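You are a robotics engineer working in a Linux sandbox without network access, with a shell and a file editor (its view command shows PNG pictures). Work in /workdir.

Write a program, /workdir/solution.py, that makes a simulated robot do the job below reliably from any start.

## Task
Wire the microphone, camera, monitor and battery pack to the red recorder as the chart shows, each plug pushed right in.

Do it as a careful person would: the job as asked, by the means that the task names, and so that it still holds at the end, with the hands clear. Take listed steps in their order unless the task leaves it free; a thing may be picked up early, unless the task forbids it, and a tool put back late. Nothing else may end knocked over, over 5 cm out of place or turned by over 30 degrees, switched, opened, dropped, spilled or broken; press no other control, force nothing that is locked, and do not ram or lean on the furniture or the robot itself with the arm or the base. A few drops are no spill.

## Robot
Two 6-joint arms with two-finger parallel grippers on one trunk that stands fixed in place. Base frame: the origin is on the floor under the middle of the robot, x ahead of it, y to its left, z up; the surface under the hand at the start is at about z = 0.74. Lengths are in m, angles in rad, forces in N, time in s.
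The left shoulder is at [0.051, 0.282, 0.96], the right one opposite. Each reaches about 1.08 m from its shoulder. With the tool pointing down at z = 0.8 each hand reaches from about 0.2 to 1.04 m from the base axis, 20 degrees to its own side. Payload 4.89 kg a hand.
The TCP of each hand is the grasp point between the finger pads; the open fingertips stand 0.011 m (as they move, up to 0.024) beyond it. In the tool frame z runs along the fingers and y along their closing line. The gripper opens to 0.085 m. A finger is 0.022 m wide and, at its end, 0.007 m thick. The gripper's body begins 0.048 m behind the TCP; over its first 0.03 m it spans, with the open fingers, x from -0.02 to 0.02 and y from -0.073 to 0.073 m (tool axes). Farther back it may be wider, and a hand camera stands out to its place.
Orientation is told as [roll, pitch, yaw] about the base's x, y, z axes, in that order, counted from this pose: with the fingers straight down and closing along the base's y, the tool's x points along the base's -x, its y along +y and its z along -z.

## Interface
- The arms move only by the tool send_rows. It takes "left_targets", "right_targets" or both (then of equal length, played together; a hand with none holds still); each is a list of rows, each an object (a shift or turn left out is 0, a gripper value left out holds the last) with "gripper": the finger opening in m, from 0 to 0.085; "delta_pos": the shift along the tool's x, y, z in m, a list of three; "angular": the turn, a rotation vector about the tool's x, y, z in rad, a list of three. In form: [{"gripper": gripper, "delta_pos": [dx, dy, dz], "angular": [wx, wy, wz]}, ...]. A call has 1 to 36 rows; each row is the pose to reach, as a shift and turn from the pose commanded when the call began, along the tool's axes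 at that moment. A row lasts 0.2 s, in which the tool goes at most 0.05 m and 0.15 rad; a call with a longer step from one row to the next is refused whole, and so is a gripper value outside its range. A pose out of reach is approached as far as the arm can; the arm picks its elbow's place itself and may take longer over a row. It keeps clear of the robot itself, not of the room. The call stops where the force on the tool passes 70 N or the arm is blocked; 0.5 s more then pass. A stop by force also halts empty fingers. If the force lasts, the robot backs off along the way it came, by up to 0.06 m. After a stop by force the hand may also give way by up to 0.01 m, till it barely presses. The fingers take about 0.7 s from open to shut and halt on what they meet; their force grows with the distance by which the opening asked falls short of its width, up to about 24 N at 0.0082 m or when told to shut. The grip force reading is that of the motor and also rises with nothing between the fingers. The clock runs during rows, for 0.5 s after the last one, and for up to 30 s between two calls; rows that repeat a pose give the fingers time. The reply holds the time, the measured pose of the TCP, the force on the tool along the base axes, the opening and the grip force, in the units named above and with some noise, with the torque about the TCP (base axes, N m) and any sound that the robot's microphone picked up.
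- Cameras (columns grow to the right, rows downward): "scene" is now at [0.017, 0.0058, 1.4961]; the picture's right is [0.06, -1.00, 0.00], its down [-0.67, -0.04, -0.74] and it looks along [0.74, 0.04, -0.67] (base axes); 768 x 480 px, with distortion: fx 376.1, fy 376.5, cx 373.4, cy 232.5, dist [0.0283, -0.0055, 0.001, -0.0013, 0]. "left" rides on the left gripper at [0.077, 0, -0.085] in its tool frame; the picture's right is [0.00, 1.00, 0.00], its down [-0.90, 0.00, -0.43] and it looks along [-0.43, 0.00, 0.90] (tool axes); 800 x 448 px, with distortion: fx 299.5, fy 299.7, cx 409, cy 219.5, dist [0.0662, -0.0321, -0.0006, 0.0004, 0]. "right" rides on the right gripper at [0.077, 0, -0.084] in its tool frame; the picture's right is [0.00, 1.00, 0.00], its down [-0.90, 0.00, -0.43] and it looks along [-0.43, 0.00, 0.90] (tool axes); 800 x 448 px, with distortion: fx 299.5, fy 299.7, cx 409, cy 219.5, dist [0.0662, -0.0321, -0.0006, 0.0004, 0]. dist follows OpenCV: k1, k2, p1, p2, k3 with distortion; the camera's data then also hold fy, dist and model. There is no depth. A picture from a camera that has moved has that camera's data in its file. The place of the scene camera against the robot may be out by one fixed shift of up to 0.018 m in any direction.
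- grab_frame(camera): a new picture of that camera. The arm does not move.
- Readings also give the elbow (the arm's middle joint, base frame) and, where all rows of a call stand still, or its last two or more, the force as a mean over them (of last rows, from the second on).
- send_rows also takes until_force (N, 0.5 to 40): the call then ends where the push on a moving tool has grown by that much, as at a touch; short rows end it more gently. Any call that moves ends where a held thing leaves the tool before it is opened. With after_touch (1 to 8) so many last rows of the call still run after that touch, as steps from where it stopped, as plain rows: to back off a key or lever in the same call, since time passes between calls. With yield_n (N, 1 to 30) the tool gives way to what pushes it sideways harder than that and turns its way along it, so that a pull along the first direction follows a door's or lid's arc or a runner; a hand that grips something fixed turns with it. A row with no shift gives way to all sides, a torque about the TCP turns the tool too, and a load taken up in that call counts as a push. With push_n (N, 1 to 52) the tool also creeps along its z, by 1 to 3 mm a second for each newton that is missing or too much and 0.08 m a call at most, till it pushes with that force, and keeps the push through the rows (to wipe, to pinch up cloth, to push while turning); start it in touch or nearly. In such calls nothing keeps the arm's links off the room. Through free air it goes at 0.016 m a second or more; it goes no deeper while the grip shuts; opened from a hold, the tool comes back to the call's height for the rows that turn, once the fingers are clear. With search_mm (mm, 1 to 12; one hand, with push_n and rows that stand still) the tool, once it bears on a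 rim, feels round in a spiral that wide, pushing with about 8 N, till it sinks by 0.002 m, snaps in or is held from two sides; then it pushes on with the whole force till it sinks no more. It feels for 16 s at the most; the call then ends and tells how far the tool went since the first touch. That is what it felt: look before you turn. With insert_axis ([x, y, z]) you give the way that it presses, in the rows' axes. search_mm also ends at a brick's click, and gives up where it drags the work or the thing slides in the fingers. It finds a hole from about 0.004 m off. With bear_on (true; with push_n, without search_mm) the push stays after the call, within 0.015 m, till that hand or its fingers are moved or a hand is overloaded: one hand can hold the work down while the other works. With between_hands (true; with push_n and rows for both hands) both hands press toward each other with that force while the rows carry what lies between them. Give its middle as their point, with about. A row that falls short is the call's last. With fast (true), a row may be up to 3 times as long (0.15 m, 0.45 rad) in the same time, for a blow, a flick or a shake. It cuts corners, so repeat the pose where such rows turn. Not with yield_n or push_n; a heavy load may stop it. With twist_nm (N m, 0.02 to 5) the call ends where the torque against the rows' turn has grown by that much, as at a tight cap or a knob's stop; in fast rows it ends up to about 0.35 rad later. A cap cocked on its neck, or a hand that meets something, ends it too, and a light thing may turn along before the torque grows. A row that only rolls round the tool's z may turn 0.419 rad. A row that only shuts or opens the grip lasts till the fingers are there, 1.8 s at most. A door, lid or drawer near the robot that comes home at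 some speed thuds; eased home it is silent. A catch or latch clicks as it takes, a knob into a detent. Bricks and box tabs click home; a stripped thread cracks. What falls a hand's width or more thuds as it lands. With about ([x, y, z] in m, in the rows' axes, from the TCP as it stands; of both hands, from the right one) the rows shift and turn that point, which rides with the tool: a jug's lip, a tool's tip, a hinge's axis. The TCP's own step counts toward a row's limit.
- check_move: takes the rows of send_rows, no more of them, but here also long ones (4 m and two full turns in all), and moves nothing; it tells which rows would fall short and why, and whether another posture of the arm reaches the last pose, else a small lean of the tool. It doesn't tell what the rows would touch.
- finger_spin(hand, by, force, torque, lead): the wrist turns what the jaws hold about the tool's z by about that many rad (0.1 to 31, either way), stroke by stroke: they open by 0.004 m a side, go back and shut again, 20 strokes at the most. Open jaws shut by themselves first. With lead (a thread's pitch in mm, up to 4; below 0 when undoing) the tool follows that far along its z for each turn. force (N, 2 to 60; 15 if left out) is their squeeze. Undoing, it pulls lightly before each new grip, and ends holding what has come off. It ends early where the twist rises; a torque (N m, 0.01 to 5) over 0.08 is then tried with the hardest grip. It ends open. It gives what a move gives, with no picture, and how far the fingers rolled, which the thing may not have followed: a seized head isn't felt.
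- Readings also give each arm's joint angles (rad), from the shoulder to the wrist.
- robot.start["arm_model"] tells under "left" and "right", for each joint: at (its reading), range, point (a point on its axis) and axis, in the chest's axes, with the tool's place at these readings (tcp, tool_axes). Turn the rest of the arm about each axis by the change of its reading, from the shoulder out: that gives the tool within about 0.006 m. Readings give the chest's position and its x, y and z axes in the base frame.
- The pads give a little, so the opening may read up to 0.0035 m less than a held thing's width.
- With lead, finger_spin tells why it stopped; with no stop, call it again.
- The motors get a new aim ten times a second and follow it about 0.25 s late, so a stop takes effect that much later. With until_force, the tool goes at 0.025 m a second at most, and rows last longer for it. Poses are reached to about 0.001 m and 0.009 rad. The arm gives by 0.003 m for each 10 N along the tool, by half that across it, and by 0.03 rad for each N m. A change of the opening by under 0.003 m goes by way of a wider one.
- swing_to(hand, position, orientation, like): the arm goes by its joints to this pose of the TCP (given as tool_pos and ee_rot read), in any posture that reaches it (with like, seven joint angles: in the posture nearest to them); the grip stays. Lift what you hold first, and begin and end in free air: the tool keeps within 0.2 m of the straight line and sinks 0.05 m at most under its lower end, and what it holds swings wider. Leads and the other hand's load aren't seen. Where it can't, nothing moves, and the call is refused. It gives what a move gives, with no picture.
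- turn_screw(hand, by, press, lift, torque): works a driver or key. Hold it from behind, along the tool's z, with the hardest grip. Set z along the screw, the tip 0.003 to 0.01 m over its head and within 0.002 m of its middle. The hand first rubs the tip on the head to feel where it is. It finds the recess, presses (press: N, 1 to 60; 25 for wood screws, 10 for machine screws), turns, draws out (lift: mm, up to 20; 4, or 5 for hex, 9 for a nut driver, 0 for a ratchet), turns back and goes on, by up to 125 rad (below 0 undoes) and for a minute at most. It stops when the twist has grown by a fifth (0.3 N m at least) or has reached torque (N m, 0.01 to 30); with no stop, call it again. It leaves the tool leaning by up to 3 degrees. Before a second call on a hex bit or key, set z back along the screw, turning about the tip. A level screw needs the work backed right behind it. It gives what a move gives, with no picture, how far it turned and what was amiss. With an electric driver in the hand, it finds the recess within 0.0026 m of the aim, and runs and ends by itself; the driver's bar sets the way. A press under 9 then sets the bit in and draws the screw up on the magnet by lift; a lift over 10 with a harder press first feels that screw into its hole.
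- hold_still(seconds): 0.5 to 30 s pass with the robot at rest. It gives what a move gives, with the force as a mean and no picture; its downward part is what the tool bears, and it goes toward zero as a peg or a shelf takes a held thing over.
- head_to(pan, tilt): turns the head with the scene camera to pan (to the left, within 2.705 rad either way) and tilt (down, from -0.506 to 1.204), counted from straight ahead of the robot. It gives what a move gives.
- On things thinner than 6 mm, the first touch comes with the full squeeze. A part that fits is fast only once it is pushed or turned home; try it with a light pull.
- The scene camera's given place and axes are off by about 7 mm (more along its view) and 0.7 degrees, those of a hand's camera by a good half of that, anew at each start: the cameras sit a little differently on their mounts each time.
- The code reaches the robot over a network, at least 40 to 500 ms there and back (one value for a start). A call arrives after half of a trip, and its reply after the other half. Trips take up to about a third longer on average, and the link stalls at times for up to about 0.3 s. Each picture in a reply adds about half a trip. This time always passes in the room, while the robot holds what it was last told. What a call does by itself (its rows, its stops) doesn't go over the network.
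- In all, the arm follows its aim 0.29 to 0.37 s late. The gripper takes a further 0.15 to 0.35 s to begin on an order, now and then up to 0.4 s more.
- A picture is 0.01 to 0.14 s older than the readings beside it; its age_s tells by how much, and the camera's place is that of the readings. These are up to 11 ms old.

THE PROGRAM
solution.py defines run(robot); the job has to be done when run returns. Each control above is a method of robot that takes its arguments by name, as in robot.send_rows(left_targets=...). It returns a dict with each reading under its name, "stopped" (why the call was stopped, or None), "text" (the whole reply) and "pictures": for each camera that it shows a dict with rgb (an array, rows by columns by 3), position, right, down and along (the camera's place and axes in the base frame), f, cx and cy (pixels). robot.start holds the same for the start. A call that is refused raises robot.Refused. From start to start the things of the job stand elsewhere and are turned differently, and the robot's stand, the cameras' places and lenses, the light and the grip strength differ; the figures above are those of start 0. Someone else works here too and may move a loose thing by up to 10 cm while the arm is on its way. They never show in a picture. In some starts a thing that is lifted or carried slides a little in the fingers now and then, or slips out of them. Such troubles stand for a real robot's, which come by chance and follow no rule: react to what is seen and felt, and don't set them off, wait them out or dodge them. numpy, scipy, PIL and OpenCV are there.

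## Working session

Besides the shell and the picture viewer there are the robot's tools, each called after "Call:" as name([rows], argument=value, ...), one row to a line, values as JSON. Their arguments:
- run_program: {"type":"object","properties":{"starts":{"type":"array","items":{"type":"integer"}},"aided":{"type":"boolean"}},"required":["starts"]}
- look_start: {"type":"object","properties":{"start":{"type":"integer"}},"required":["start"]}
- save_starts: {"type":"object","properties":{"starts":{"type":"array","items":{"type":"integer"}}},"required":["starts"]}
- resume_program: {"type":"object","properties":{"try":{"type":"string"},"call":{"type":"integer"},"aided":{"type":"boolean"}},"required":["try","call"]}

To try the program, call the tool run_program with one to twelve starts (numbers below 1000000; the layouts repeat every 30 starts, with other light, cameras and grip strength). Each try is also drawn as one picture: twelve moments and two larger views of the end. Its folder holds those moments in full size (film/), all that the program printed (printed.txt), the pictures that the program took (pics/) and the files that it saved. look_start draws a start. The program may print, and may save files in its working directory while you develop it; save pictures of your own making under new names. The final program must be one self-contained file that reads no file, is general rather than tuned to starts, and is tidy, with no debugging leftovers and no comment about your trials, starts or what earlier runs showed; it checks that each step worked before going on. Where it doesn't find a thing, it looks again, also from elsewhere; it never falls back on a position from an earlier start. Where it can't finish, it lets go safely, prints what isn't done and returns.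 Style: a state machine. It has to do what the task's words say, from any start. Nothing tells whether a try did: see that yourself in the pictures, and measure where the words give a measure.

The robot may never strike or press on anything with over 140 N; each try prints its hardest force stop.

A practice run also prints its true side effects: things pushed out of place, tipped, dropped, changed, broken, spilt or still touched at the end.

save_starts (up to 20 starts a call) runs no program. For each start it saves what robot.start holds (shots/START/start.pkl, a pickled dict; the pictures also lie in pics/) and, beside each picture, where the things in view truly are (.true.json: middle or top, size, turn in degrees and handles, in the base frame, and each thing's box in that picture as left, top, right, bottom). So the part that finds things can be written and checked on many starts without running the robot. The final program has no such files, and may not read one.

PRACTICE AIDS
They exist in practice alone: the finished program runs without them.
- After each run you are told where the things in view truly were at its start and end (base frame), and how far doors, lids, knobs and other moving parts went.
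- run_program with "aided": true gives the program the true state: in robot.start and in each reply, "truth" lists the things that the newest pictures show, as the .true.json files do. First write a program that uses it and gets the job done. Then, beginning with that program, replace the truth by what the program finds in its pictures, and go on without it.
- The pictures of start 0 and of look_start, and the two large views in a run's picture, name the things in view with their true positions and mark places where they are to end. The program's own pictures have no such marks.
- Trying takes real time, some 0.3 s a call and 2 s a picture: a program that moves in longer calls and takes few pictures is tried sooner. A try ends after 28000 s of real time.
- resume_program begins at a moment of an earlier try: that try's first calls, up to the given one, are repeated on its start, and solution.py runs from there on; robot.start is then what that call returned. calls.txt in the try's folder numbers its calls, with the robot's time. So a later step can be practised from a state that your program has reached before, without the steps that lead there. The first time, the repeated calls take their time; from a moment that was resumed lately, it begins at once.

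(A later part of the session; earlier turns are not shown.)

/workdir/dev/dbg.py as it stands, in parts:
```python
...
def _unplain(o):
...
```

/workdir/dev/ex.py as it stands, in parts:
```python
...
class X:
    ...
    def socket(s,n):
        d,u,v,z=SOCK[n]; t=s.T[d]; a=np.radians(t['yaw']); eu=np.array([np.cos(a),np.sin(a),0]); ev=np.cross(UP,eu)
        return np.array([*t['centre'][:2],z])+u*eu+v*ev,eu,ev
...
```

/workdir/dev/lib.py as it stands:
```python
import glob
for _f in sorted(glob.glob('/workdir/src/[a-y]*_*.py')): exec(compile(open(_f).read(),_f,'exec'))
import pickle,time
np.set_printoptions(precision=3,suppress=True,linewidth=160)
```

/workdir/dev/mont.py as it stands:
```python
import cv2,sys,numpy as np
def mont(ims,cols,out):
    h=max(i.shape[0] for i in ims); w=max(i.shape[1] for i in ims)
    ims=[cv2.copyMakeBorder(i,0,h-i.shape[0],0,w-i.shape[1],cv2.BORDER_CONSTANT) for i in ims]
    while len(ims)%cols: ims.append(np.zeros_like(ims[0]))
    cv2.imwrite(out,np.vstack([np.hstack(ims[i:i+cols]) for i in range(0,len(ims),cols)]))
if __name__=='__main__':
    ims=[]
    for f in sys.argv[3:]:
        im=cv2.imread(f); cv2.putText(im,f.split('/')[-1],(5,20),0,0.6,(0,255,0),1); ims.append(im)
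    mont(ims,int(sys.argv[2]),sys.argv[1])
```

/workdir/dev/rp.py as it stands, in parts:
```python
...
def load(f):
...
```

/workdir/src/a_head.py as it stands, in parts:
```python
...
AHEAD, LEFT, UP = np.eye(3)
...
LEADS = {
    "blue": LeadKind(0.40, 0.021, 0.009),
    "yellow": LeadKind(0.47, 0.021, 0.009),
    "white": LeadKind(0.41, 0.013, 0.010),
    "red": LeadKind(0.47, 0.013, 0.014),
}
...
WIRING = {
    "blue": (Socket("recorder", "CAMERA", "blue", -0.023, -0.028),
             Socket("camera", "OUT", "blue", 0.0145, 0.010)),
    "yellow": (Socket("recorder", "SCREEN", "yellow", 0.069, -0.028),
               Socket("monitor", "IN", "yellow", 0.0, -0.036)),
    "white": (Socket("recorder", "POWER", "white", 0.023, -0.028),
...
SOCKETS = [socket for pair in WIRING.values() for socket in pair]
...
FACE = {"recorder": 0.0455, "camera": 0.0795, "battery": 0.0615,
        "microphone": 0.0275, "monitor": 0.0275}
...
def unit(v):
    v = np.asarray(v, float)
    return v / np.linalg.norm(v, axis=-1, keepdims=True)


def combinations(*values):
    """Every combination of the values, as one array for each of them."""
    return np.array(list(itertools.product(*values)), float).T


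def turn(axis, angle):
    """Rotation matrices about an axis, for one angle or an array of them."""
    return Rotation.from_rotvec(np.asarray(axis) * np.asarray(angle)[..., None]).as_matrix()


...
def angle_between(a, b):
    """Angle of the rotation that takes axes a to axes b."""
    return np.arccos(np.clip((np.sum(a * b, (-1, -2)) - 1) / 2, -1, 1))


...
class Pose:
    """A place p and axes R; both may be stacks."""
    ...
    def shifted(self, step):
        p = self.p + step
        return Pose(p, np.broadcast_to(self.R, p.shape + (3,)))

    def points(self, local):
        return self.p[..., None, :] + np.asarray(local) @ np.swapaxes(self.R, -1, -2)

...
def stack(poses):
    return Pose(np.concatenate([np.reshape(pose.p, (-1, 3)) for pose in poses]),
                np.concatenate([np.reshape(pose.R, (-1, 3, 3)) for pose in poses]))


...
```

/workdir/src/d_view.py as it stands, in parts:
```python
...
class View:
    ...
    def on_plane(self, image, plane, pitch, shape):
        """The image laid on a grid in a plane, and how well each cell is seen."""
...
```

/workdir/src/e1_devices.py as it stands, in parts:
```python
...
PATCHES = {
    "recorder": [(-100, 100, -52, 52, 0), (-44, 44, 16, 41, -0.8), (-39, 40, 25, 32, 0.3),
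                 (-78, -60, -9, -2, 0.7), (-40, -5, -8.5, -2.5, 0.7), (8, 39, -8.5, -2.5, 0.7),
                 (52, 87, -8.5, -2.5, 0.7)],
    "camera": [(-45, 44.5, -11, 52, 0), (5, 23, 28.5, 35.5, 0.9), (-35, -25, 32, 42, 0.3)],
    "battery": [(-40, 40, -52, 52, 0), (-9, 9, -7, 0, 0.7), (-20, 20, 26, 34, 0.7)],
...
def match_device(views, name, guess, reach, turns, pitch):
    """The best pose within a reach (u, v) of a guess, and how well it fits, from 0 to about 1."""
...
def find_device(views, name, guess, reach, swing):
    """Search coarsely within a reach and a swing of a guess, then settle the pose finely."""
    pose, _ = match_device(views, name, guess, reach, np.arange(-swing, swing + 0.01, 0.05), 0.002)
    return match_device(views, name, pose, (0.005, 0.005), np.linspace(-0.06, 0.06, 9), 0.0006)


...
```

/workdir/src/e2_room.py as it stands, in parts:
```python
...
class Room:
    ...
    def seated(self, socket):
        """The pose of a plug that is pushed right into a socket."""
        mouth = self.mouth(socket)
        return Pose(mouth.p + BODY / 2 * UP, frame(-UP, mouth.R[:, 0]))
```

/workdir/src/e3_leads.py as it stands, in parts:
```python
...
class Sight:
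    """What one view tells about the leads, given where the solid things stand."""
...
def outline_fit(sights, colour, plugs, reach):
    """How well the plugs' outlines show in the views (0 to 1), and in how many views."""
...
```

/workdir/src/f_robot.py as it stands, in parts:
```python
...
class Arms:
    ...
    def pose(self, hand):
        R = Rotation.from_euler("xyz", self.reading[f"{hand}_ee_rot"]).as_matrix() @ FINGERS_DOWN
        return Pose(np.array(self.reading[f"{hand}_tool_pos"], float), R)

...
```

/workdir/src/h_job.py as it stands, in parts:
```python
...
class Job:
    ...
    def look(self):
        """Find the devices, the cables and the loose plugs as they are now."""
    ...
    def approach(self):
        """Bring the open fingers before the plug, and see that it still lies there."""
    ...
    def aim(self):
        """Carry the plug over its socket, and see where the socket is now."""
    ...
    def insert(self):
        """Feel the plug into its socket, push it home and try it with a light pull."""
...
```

View /workdir/view/a.png

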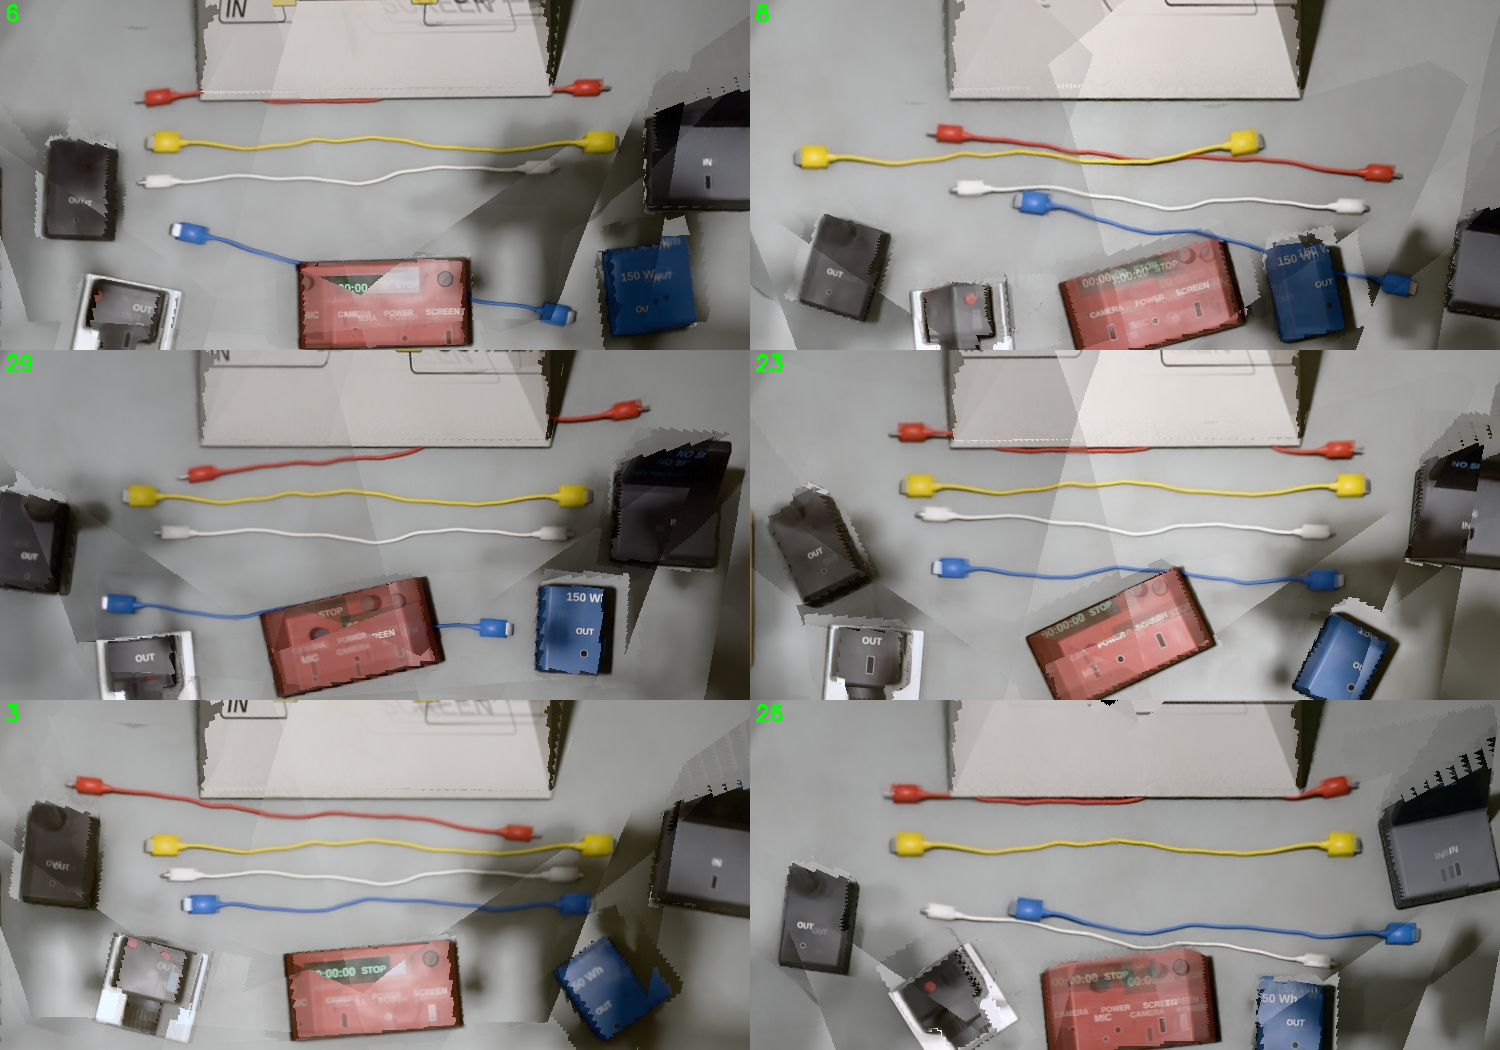

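```bash
cd /workdir; cat > dev/c2.py <<'E'
exec(open('dev/lib.py').read()); exec(open('dev/rp.py').read())
def seen_share(v,name,pose):
    u0,u1,v0,v1,_=np.array(PATCHES[name][0])/1000
    plane=pose@Pose(np.array([u0,v0,FACE[name]]),np.eye(3)); _,w=v.on_plane(v.rgb,plane,0.004,(int((u1-u0)/0.004),int((v1-v0)/0.004)))
    return (w>0).mean()
rng=np.random.default_rng(1)
for f in sorted(glob.glob('runs/020_start*/*aim.pkl')):
    b,a,V=load(f); m=b['move']
    if not m.socket or not V: continue
    n=m.socket.device; P=b['scene'].room.devices[n]; v=V[0]; sc=b['scene']
    Q,fit=match_device([v],n,P,(0.005,0.005),np.linspace(-0.06,0.06,9),0.0006)
    sock=np.array([[m.socket.u,m.socket.v,0]]); d=(Q.points(sock)-P.points(sock))[0]
    T=[t for t in v.truth if t['name'].startswith(n)]
    wrong=[]
    for k in range(3):
        a_=rng.uniform(0,6.3); G=P.shifted(rng.uniform(0.02,0.1)*np.array([np.cos(a_),np.sin(a_),0]))
        wrong.append(match_device([v],n,G,(0.005,0.005),np.linspace(-0.06,0.06,9),0.0006)[1])
    W,wf=find_device([v],n,P,(0.13,0.13),0.6)
    print(f[9:22],n[:4],m.socket.colour[:3],f'share {seen_share(v,n,P):.2f} fit {fit:.2f} d {1000*d[:2].round(4)} wrong {max(wrong):.2f} wide {wf:.2f} {1000*np.linalg.norm(W.p-P.p):.0f}',flush=True)
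E
cat > dev/c3.py <<'E'
exec(open('dev/lib.py').read()); exec(open('dev/rp.py').read())
def refit(sight,colour,plug):
    side=unit(np.cross(UP,plug.R[:,2])); best=plug
    for size in (1,0.3):
        x,yaw=combinations(size*np.linspace(-0.005,0.005,11),size*np.linspace(-0.12,0.12,7))
        Q=Pose(best.p+np.outer(x,side),turn(UP,yaw)@best.R); best=Q[np.argmax(outline_fit([sight],colour,Q,0.001+0.002*size)[0])]
    (fit,),(n,)=outline_fit([sight],colour,stack([best]),0.0018); return best,fit,n
rng=np.random.default_rng(1); R=[]
for f in sorted(glob.glob('runs/020_start*/*approach.pkl')):
    b,a,V=load(f); m=b['move']
    if not V: continue
    S=Sight(V[0],b['scene'].room); Q,fit,n=refit(S,m.colour,m.plug); k=LEADS[m.colour]
    T=np.array([t['centre'] for t in V[0].truth if t['name']==m.colour+' plug']); side=unit(np.cross(UP,m.plug.R[:,2]))
    e=min(T-m.plug.p,key=np.linalg.norm) if len(T) else np.full(3,np.nan)
    wrong=[refit(S,m.colour,m.plug.shifted(0.03*np.array([np.cos(x),np.sin(x),0])))[1] for x in rng.uniform(0,6.3,3)]
    print(f[9:22],m.colour[:3],f'fit {fit:.2f} n {n:.2f} err {1000*np.linalg.norm(e):.0f} lat before {1000*e@side:.1f} after {1000*(e+m.plug.p-Q.p)@side:.1f} yaw {np.degrees(angle_between(Q.R,m.plug.R)):.0f} wrong',np.round(wrong,2),flush=True)
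E
(python3 dev/c2.py > /tmp/c2.txt &  python3 dev/c3.py > /tmp/c3.txt; wait); sort -k7,7n /tmp/c2.txt | cut -c1-120; sort -k4,4n /tmp/c3.txt | head -32;  awk '{b+=($11)^2; a+=($13)^2; n++} END{print sqrt(b/n), sqrt(a/n), n}' /tmp/c3.txt
```

```text
start22/098_a reco red share 1.00 fit 0.20 d [-0.5  0.2] wrong 0.09 wide 0.20 1
start22/012_a reco yel share 0.40 fit 0.21 d [-0.2  0.7] wrong 0.02 wide 0.21 1
start22/082_a reco red share 1.00 fit 0.22 d [ 2.3 -0.6] wrong 0.12 wide 0.22 3
start22/086_a reco red share 1.00 fit 0.22 d [ 1.2 -0.2] wrong 0.11 wide 0.22 1
start22/090_a reco red share 0.99 fit 0.22 d [ 2.  -0.5] wrong 0.11 wide 0.22 2
start0/013_ai reco yel share 0.44 fit 0.23 d [0.1 1.6] wrong 0.04 wide 0.23 2
start22/057_a reco whi share 1.00 fit 0.24 d [-2.   0.1] wrong 0.12 wide 0.24 2
start22/102_a reco red share 1.00 fit 0.26 d [ 1.  -0.5] wrong 0.09 wide 0.26 1
start20/025_a reco red share 1.00 fit 0.27 d [ 0.3 -0.2] wrong 0.08 wide 0.27 1
start22/016_a reco yel share 0.48 fit 0.27 d [-0.3  0.4] wrong 0.13 wide 0.27 0
start22/070_a reco whi share 1.00 fit 0.28 d [-1.3 -0. ] wrong 0.13 wide 0.28 1
start5/026_ai reco yel share 0.50 fit 0.28 d [-0.6 -1. ] wrong 0.16 wide 0.28 1
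start1/016_ai reco yel share 0.50 fit 0.29 d [-0.2 -0.7] wrong 0.04 wide 0.28 1
start20/013_a reco yel share 0.52 fit 0.30 d [0.2 0.1] wrong 0.12 wide 0.30 0
start3/015_ai reco yel share 0.54 fit 0.30 d [-0.  -0.1] wrong 0.08 wide 0.29 0
start5/030_ai reco whi share 1.00 fit 0.32 d [-0.6 -0.9] wrong 0.20 wide 0.32 1
start3/043_ai reco red share 1.00 fit 0.33 d [-0.3  0.3] wrong 0.08 wide 0.33 0
start0/009_ai reco blu share 0.64 fit 0.34 d [0.5 1. ] wrong 0.14 wide 0.34 1
start20/005_a reco blu share 0.66 fit 0.34 d [0.6 0.6] wrong 0.12 wide 0.34 1
start3/023_ai reco whi share 1.00 fit 0.34 d [-0.1  0.1] wrong 0.10 wide 0.35 0
start5/008_ai reco blu share 0.64 fit 0.34 d [0.5 1.7] wrong 0.11 wide 0.34 2
start5/038_ai reco red share 1.00 fit 0.35 d [ 0.7 -0. ] wrong 0.12 wide 0.36 1
start5/012_ai reco blu share 0.67 fit 0.38 d [-0.3  0. ] wrong 0.13 wide 0.38 0
start22/053_a reco blu share 0.79 fit 0.39 d [0.7 0.6] wrong 0.19 wide 0.39 1
start1/005_ai reco blu share 0.70 fit 0.40 d [-0.1  0.2] wrong 0.26 wide 0.40 0
start20/017_a reco whi share 1.00 fit 0.40 d [ 0.3 -0.1] wrong 0.20 wide 0.40 0
start3/005_ai reco blu share 0.74 fit 0.40 d [0.2 1. ] wrong 0.18 wide 0.40 1
start0/043_ai reco red share 0.97 fit 0.41 d [0.5 0.6] wrong 0.15 wide 0.41 1
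start22/074_a batt whi share 1.00 fit 0.43 d [-0.  -0.2] wrong 0.08 wide 0.43 0
start0/032_ai reco yel share 1.00 fit 0.44 d [-0.4 -0.7] wrong 0.14 wide 0.44 1
start1/035_ai reco red share 1.00 fit 0.44 d [-0.1 -0.5] wrong 0.24 wide 0.44 0
start1/020_ai reco whi share 1.00 fit 0.52 d [0.4 0.1] wrong 0.23 wide 0.52 0
start3/035_ai came blu share 0.73 fit 0.54 d [-0.7 -2.1] wrong 0.17 wide 0.54 3
start5/034_ai batt whi share 1.00 fit 0.54 d [0.8 0.3] wrong 0.19 wide 0.54 1
start0/021_ai reco whi share 1.00 fit 0.55 d [-0.4  1. ] wrong 0.16 wide 0.56 1
start22/008_a came blu share 0.86 fit 0.56 d [-0.5  0.4] wrong 0.15 wide 0.56 1
start3/047_ai batt whi share 1.00 fit 0.57 d [ 0.3 -0.3] wrong 0.20 wide 0.58 0
start0/005_ai came blu share 0.91 fit 0.58 d [-0.3  1.4] wrong 0.23 wide 0.58 1
start3/027_ai batt whi share 1.00 fit 0.59 d [ 0.1 -0.2] wrong 0.23 wide 0.59 0
start3/031_ai came blu share 0.77 fit 0.60 d [-0.5 -2.3] wrong 0.25 wide 0.60 2
start3/039_ai batt whi share 1.00 fit 0.60 d [ 0.2 -0.5] wrong 0.22 wide 0.60 1
start0/025_ai batt whi share 1.00 fit 0.61 d [-0.2 -0.3] wrong 0.29 wide 0.61 0
start20/009_a came blu share 0.91 fit 0.61 d [0.6 0.3] wrong 0.29 wide 0.61 0
start1/031_ai batt whi share 1.00 fit 0.62 d [ 0.2 -1. ] wrong 0.14 wide 0.62 1
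start20/021_a batt whi share 1.00 fit 0.62 d [ 0.6 -0.2] wrong 0.18 wide 0.61 1
start3/019_ai moni yel share 0.93 fit 0.62 d [1.  2.4] wrong 0.41 wide 0.62 3
start1/027_ai moni yel share 0.90 fit 0.63 d [-0.8 -0.9] wrong 0.37 wide 0.63 1
start5/022_ai came blu share 0.95 fit 0.65 d [-0.1 -0.1] wrong 0.24 wide 0.65 0
start1/012_ai came blu share 1.00 fit 0.66 d [0.7 0.2] wrong 0.35 wide 0.66 1
start0/017_ai moni yel share 0.97 fit 0.75 d [-0.6  1.1] wrong 0.50 wide 0.75 2
start20/045_a moni yel share 0.94 fit 0.76 d [-0.1  0.1] wrong 0.45 wide 0.76 1
start22/094_a micr red share 1.00 fit 0.80 d [-1.2 -0.2] wrong 0.40 wide 0.80 3
start22/078_a moni yel share 1.00 fit 0.82 d [-0.5 -0.4] wrong 0.43 wide 0.82 1
start0/039_ai micr red share 1.00 fit 0.83 d [-1.1  0.4] wrong 0.22 wide 0.83 2
start5/042_ai micr red share 1.00 fit 0.87 d [-0.4  0. ] wrong 0.36 wide 0.87 1
start20/029_a micr red share 1.00 fit 0.88 d [-0.7  0.6] wrong 0.36 wide 0.88 1
start5/049_ai moni yel share 1.00 fit 0.88 d [ 0.9 -0.4] wrong 0.22 wide 0.88 1
start1/039_ai micr red share 1.00 fit 0.93 d [0.9 0.1] wrong 0.18 wide 0.94 1
start0/020_ap whi fit 0.47 n 1.00 err 1 lat before 0.2 after -0.9 yaw 2 wrong [0.11 0.35 0.15]
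start22/069_a whi fit 0.50 n 1.00 err 2 lat before -0.3 after -1.4 yaw 0 wrong [0.25 0.2  0.02]
start20/032_a yel fit 0.52 n 1.00 err 1 lat before -0.7 after -0.4 yaw 3 wrong [0.04 0.19 0.03]
start22/022_a blu fit 0.54 n 1.00 err 1 lat before 0.1 after 0.2 yaw 2 wrong [0.13 0.01 0.17]
start0/016_ap yel fit 0.57 n 1.00 err 2 lat before -0.1 after 0.2 yaw 0 wrong [0.02 0.14 0.06]
start22/066_a yel fit 0.57 n 1.00 err 2 lat before 1.1 after 0.3 yaw 1 wrong [0.05 0.33 0.04]
start3/053_ap red fit 0.58 n 1.00 err 6 lat before 1.1 after -0.5 yaw 4 wrong [0.11 0.02 0.14]
start5/045_ap yel fit 0.58 n 1.00 err 3 lat before 0.6 after -0.4 yaw 3 wrong [0.05 0.01 0.07]
start3/038_ap whi fit 0.59 n 1.00 err 1 lat before -0.5 after -1.6 yaw 3 wrong [0.18 0.33 0.27]
start3/050_ap red fit 0.59 n 1.00 err 5 lat before 0.3 after -0.6 yaw 1 wrong [0.14 0.   0.14]
start20/035_a yel fit 0.60 n 1.00 err 1 lat before -0.4 after -0.5 yaw 2 wrong [0.1  0.08 0.05]
start20/041_a yel fit 0.60 n 1.00 err 1 lat before 0.0 after -0.4 yaw 0 wrong [0.01 0.03 0.06]
start3/056_ap red fit 0.60 n 1.00 err 6 lat before 0.8 after -0.7 yaw 2 wrong [0.11 0.11 0.1 ]
start22/060_a yel fit 0.61 n 1.00 err 1 lat before 0.9 after 0.1 yaw 1 wrong [0.12 0.31 0.  ]
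start20/016_a whi fit 0.63 n 1.00 err 1 lat before -0.2 after -1.3 yaw 3 wrong [0.14 0.02 0.01]
start22/063_a yel fit 0.63 n 1.00 err 2 lat before 1.5 after 0.4 yaw 3 wrong [0.1  0.02 0.04]
start3/014_ap yel fit 0.63 n 1.00 err 1 lat before -0.1 after 0.7 yaw 2 wrong [0.13 0.1  0.15]
start3/059_ap red fit 0.63 n 1.00 err 4 lat before 0.9 after -1.3 yaw 4 wrong [0.01 0.   0.02]
start22/052_a blu fit 0.65 n 1.00 err 1 lat before 0.2 after 0.3 yaw 2 wrong [0.02 0.11 0.22]
start20/038_a yel fit 0.66 n 1.00 err 1 lat before -0.1 after -0.5 yaw 0 wrong [0.03 0.15 0.01]
start0/035_ap red fit 0.68 n 1.00 err 1 lat before 0.3 after -0.0 yaw 1 wrong [0.01 0.18 0.06]
start0/028_ap yel fit 0.69 n 1.00 err 3 lat before -0.9 after -0.1 yaw 2 wrong [0.14 0.16 0.22]
start22/019_a yel fit 0.69 n 1.00 err 3 lat before -0.1 after 0.5 yaw 1 wrong [0.03 0.02 0.11]
start22/085_a red fit 0.69 n 0.95 err 2 lat before -0.8 after -0.7 yaw 1 wrong [0.01 0.01 0.04]
start3/022_ap whi fit 0.69 n 1.00 err 3 lat before -0.3 after -0.7 yaw 3 wrong [0.02 0.62 0.12]
start5/029_ap whi fit 0.69 n 1.00 err 4 lat before -0.6 after -0.7 yaw 0 wrong [0.03 0.12 0.15]
start0/004_ap blu fit 0.70 n 1.00 err 1 lat before -0.4 after -0.3 yaw 1 wrong [0.18 0.01 0.01]
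start1/008_ap blu fit 0.70 n 1.00 err 2 lat before -1.5 after -0.5 yaw 1 wrong [0.15 0.31 0.17]
start22/101_a red fit 0.70 n 1.00 err 1 lat before -0.5 after -1.0 yaw 2 wrong [0.01 0.01 0.31]
start3/046_ap whi fit 0.70 n 1.00 err 3 lat before -0.3 after -2.0 yaw 3 wrong [0.29 0.03 0.14]
start20/044_a yel fit 0.71 n 1.00 err 2 lat before -0.0 after -0.0 yaw 1 wrong [0.05 0.2  0.  ]
start22/004_a blu fit 0.71 n 1.00 err 1 lat before -0.5 after -0.6 yaw 1 wrong [0.12 0.12 0.  ]
0.663656 0.777005 91
```

```bash
cd /workdir; cat > dev/c4.py <<'E'
exec(open('dev/lib.py').read()); exec(open('dev/rp.py').read())
R={}
for f in sorted(glob.glob('runs/020_start*/*look.pkl')):
    d=pickle.load(open(f,'rb')); sc=_unplain(d['after'])['scene']; T=[t for p in d['pics'] for t in (p[3] or [])]
    for i,s in enumerate(SOCKETS):
        P=sc.room.seated(s); c=[t for t in T if t['name']==s.colour+' plug' and np.hypot(*(t['centre']-P.p)[:2])<0.012 and t['centre'][2]>P.p[2]-0.01]
        q=sc.cables[s.colour]-P.p; h=np.hypot(q[:,0],q[:,1])
        n=np.sum((q[:,2]>-0.005)&(q[:,2]<0.06)&(h<0.008+0.3*q[:,2]))
        R.setdefault((i,bool(c)),[]).append(int(n))
for (i,c),v in sorted(R.items()): print(SOCKETS[i],c,len(v),sorted(v)[:10] if c else sorted(v)[-10:])
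E
python3 dev/c4.py; grep -n "thud" runs/020_start*/log.txt | cut -c1-200
```

```text
blue plug in recorder CAMERA False 37 [0, 0, 0, 0, 0, 0, 0, 0, 0, 0]
blue plug in recorder CAMERA True 59 [264, 267, 268, 271, 271, 304, 307, 308, 309, 312]
blue plug in camera OUT False 29 [0, 0, 0, 0, 0, 0, 0, 0, 0, 0]
blue plug in camera OUT True 67 [195, 197, 197, 202, 203, 204, 206, 206, 207, 207]
yellow plug in recorder SCREEN False 30 [0, 0, 0, 0, 0, 0, 0, 0, 0, 0]
yellow plug in recorder SCREEN True 66 [264, 269, 274, 279, 279, 282, 288, 302, 303, 303]
yellow plug in monitor IN False 68 [0, 0, 0, 0, 0, 0, 0, 0, 0, 0]
yellow plug in monitor IN True 28 [369, 387, 390, 420, 425, 427, 427, 430, 432, 432]
white plug in recorder POWER False 49 [0, 0, 0, 0, 0, 0, 0, 0, 0, 0]
white plug in recorder POWER True 47 [17, 18, 19, 21, 24, 24, 31, 32, 38, 38]
white plug in battery OUT False 62 [0, 0, 0, 0, 0, 0, 0, 0, 0, 0]
white plug in battery OUT True 34 [32, 50, 52, 53, 55, 55, 56, 56, 56, 62]
red plug in recorder MIC False 76 [0, 0, 0, 0, 0, 0, 0, 0, 0, 0]
red plug in recorder MIC True 20 [0, 0, 0, 0, 0, 0, 0, 0, 0, 0]
red plug in microphone OUT False 81 [0, 0, 0, 0, 0, 0, 0, 0, 0, 0]
red plug in microphone OUT True 15 [126, 155, 164, 343, 343, 348, 352, 352, 367, 368]
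runs/020_start0/log.txt:272:194 t460 r n26 [] p[ 811.   -50.9 1005.8] F[ 1.8  1.1 -0.2] w0.0000 thud stopped in row 9 (right hand): the held thing left the tool; the commanded pose is now the measured
```

```bash
cd /workdir; cat > dev/c5.py <<'E'
exec(open('dev/lib.py').read()); exec(open('dev/rp.py').read())
for f in sorted(glob.glob('runs/020_start*/*look.pkl')):
    d=pickle.load(open(f,'rb')); sc=_unplain(d['after'])['scene']; T=[t for p in d['pics'] for t in (p[3] or [])]
    s=WIRING['red'][0]
    P=sc.room.seated(s); c=[t for t in T if t['name']==s.colour+' plug' and np.hypot(*(t['centre']-P.p)[:2])<0.012 and t['centre'][2]>P.p[2]-0.01]
    q=sc.cables[s.colour]-P.p; q=q[q[:,2]>0]; k=np.argmin(np.linalg.norm(q,axis=1)) if len(q) else None
    if c or (k is not None and np.linalg.norm(q[k])<0.15): print(f[9:22],bool(c),None if k is None else (1000*q[k]).round())
E
python3 dev/c5.py; cat runs/020_start0/calls.txt | sed -n 30,45p | cut -c1-250; grep -c . runs/020_start*/log.txt; grep -h "took" runs/020_start*/log.txt | awk '{t[$1]+=$3; c[$1]+=$5; n[$1]++} END{for(k in t) print k,n[k],t[k]/n[k],c[k]/n[k]}'
```

```text
start0/044_lo True [10.  4. 64.]
start1/021_lo False [85. 25. 77.]
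start1/024_lo False [82. 13. 83.]
start1/028_lo False [82. 16. 83.]
start1/032_lo False [82. 22. 80.]
start1/036_lo True [13.  1. 68.]
start1/040_lo True [16.  1. 68.]
start20/022_l False [ 34. -52.  95.]
start20/026_l True [13. -4. 62.]
start20/030_l True [13.  2. 62.]
start20/033_l True [16.  5. 62.]
start20/036_l True [13.  2. 62.]
start20/039_l True [16.  5. 62.]
start20/042_l True [16.  5. 62.]
start20/046_l True [13.  2. 62.]
start22/095_l False [ 7. 57. 95.]
start22/103_l True [25.  3. 56.]
start3/044_lo True [-2.  2. 22.]
start3/048_lo True [ 1. -1. 25.]
start3/051_lo True [-2.  2. 22.]
start3/054_lo True [-2.  2. 22.]
start3/057_lo True [-2.  2. 22.]
start5/039_lo True [13. -0. 68.]
start5/043_lo True [13.  3. 64.]
start5/046_lo True [16.  5. 64.]
start5/050_lo True [16.  3. 64.]
30 66.8 s grab_frame
31 68.3 s send_rows
32 70.1 s send_rows
33 71.5 s send_rows
34 72.7 s send_rows
35 78.0 s send_rows
36 78.1 s grab_frame
37 79.9 s send_rows
38 81.1 s send_rows
39 82.3 s send_rows
40 86.7 s send_rows
41 88.0 s send_rows
42 89.4 s send_rows
43 91.2 s send_rows
44 92.6 s send_rows
45 98.2 s send_rows
runs/020_start0/log.txt:453
runs/020_start1/log.txt:410
runs/020_start20/log.txt:472
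runs/020_start22/log.txt:1133
runs/020_start3/log.txt:697
runs/020_start5/log.txt:543
insert 51 51.8824 0
survey 6 124.167 19.3333
finish 5 15.6 2
let_go 96 14.2292 1.1875
choose 96 0.59375 0.5625
approach 91 32.7363 2.3956
lay_down 32 18.3438 1.71875
take 91 15.3846 0
recover 30 0 0
aim 60 25.7167 2.41667
look 96 78.0104 15.3646
```

```bash
cd /workdir; python3 - <<'E'
import pickle,cv2,numpy as np,sys,glob
sys.path.insert(0,'dev'); from mont import mont
ims=[]
for d in sorted(glob.glob('runs/019_start*')):
    r,_=pickle.load(open(d+'/s3.pkl','rb')); im=np.asarray(r['pictures']['scene']['rgb'],np.uint8)[140:310,230:570,::-1]; ims.append(cv2.resize(im,None,fx=2,fy=2,interpolation=cv2.INTER_CUBIC))
mont(ims,2,'view/a.png')
E
cut -c1-150 runs/019_start9/printed.txt | head -60
```

```text
9 left grasp [80.  0.  0.  0.] 0.006 0.012 w [0.0128]
9 right grasp [100.   0.   5.   0.] 0.014 0.021 w [0.0129]
   [  12. -254.    6.] F [8. 4. 2.] o [-1.  0. -0.] 13 13 
   [ -14. -248.    8.] F [7. 2. 7.] o [ 0. -0.  0.] 13 13 
   [ -36. -228.    3.] F [ 4. -6. 10.] o [1. 0. 0.] 13 13 
   [ -41. -197.    3.] F [  1. -10.  10.] o [-0.  2.  1.] 13 13 
   [ -37. -160.    3.] F [ -2. -10.   9.] o [-0.  5. -0.] 13 13 
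   [ -37. -140.    3.] F [-0. -6.  1.] o [1. 7. 0.] 13 13 
   [ -35. -117.   14.] F [-1. -2. -0.] o [ 0.  3. -0.] 13 13 
   [-34. -95.  13.] F [-0. -5. -1.] o [1. 4. 0.] 13 13 
   [-35. -70.  14.] F [-0. -5. -1.] o [0. 4. 1.] 13 13 
s0 [[6.0, 246.0, 7.0], [-37.0, -68.0, 18.0]]
hold [-0.03   0.698  0.349  0.   ] 0.023 0.068
press [ 0.002  0.    -0.001] [-1.4  1.   1.5]
s1 [[6.0, 244.0, 6.0], [-23.0, -169.0, 9.0]]
   [-18. 252.   6.] F [ 7.  2. -2.] o [-12.  -4.   3.] 13 0 
   [-50. 233.   5.] F [ 9.  0. -3.] o [-15.  -3.   5.] 13 0 
   [-70. 201.   8.] F [ 8.  1. -3.] o [-14.  -2.   3.] 13 0 
   [-91. 170.  21.] F [ 6.  1. -2.] o [-12.  -0.   3.] 13 0 
   [-110.  140.   34.] F [ 6.  0. -3.] o [-11.   0.   3.] 13 0 
   [-136.  106.   54.] F [ 6.  2. -4.] o [-10.   0.   4.] 13 0 
   [-160.   70.   75.] F [ 5.  1. -3.] o [-10.   0.   4.] 13 0 
   [-199.   40.   87.] F [ 7.  0. -4.] o [-10.  -0.   6.] 13 0 
   [-238.   10.  101.] F [16.  1. -7.] o [-18.  -1.  10.] 13 0 
   [-281.  -20.  103.] F [ 9.  1. -3.] o [-12.  -1.   6.] 13 0 
   [-321.  -50.  104.] F [ 7.  0. -3.] o [-11.   0.   3.] 13 0 
   [-360.  -81.  104.] F [ 7.  0. -2.] o [-12.   1.   3.] 13 0 
   [-403. -110.  105.] F [-1. -0.  0.] o [-2. -0.  4.] 13 0 
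s2 [[-403.0, -110.0, 108.0], [-59.0, -137.0, 9.0]]
s3 [[-25.0, 271.0, 7.0], [-54.0, -117.0, 9.0]]
```

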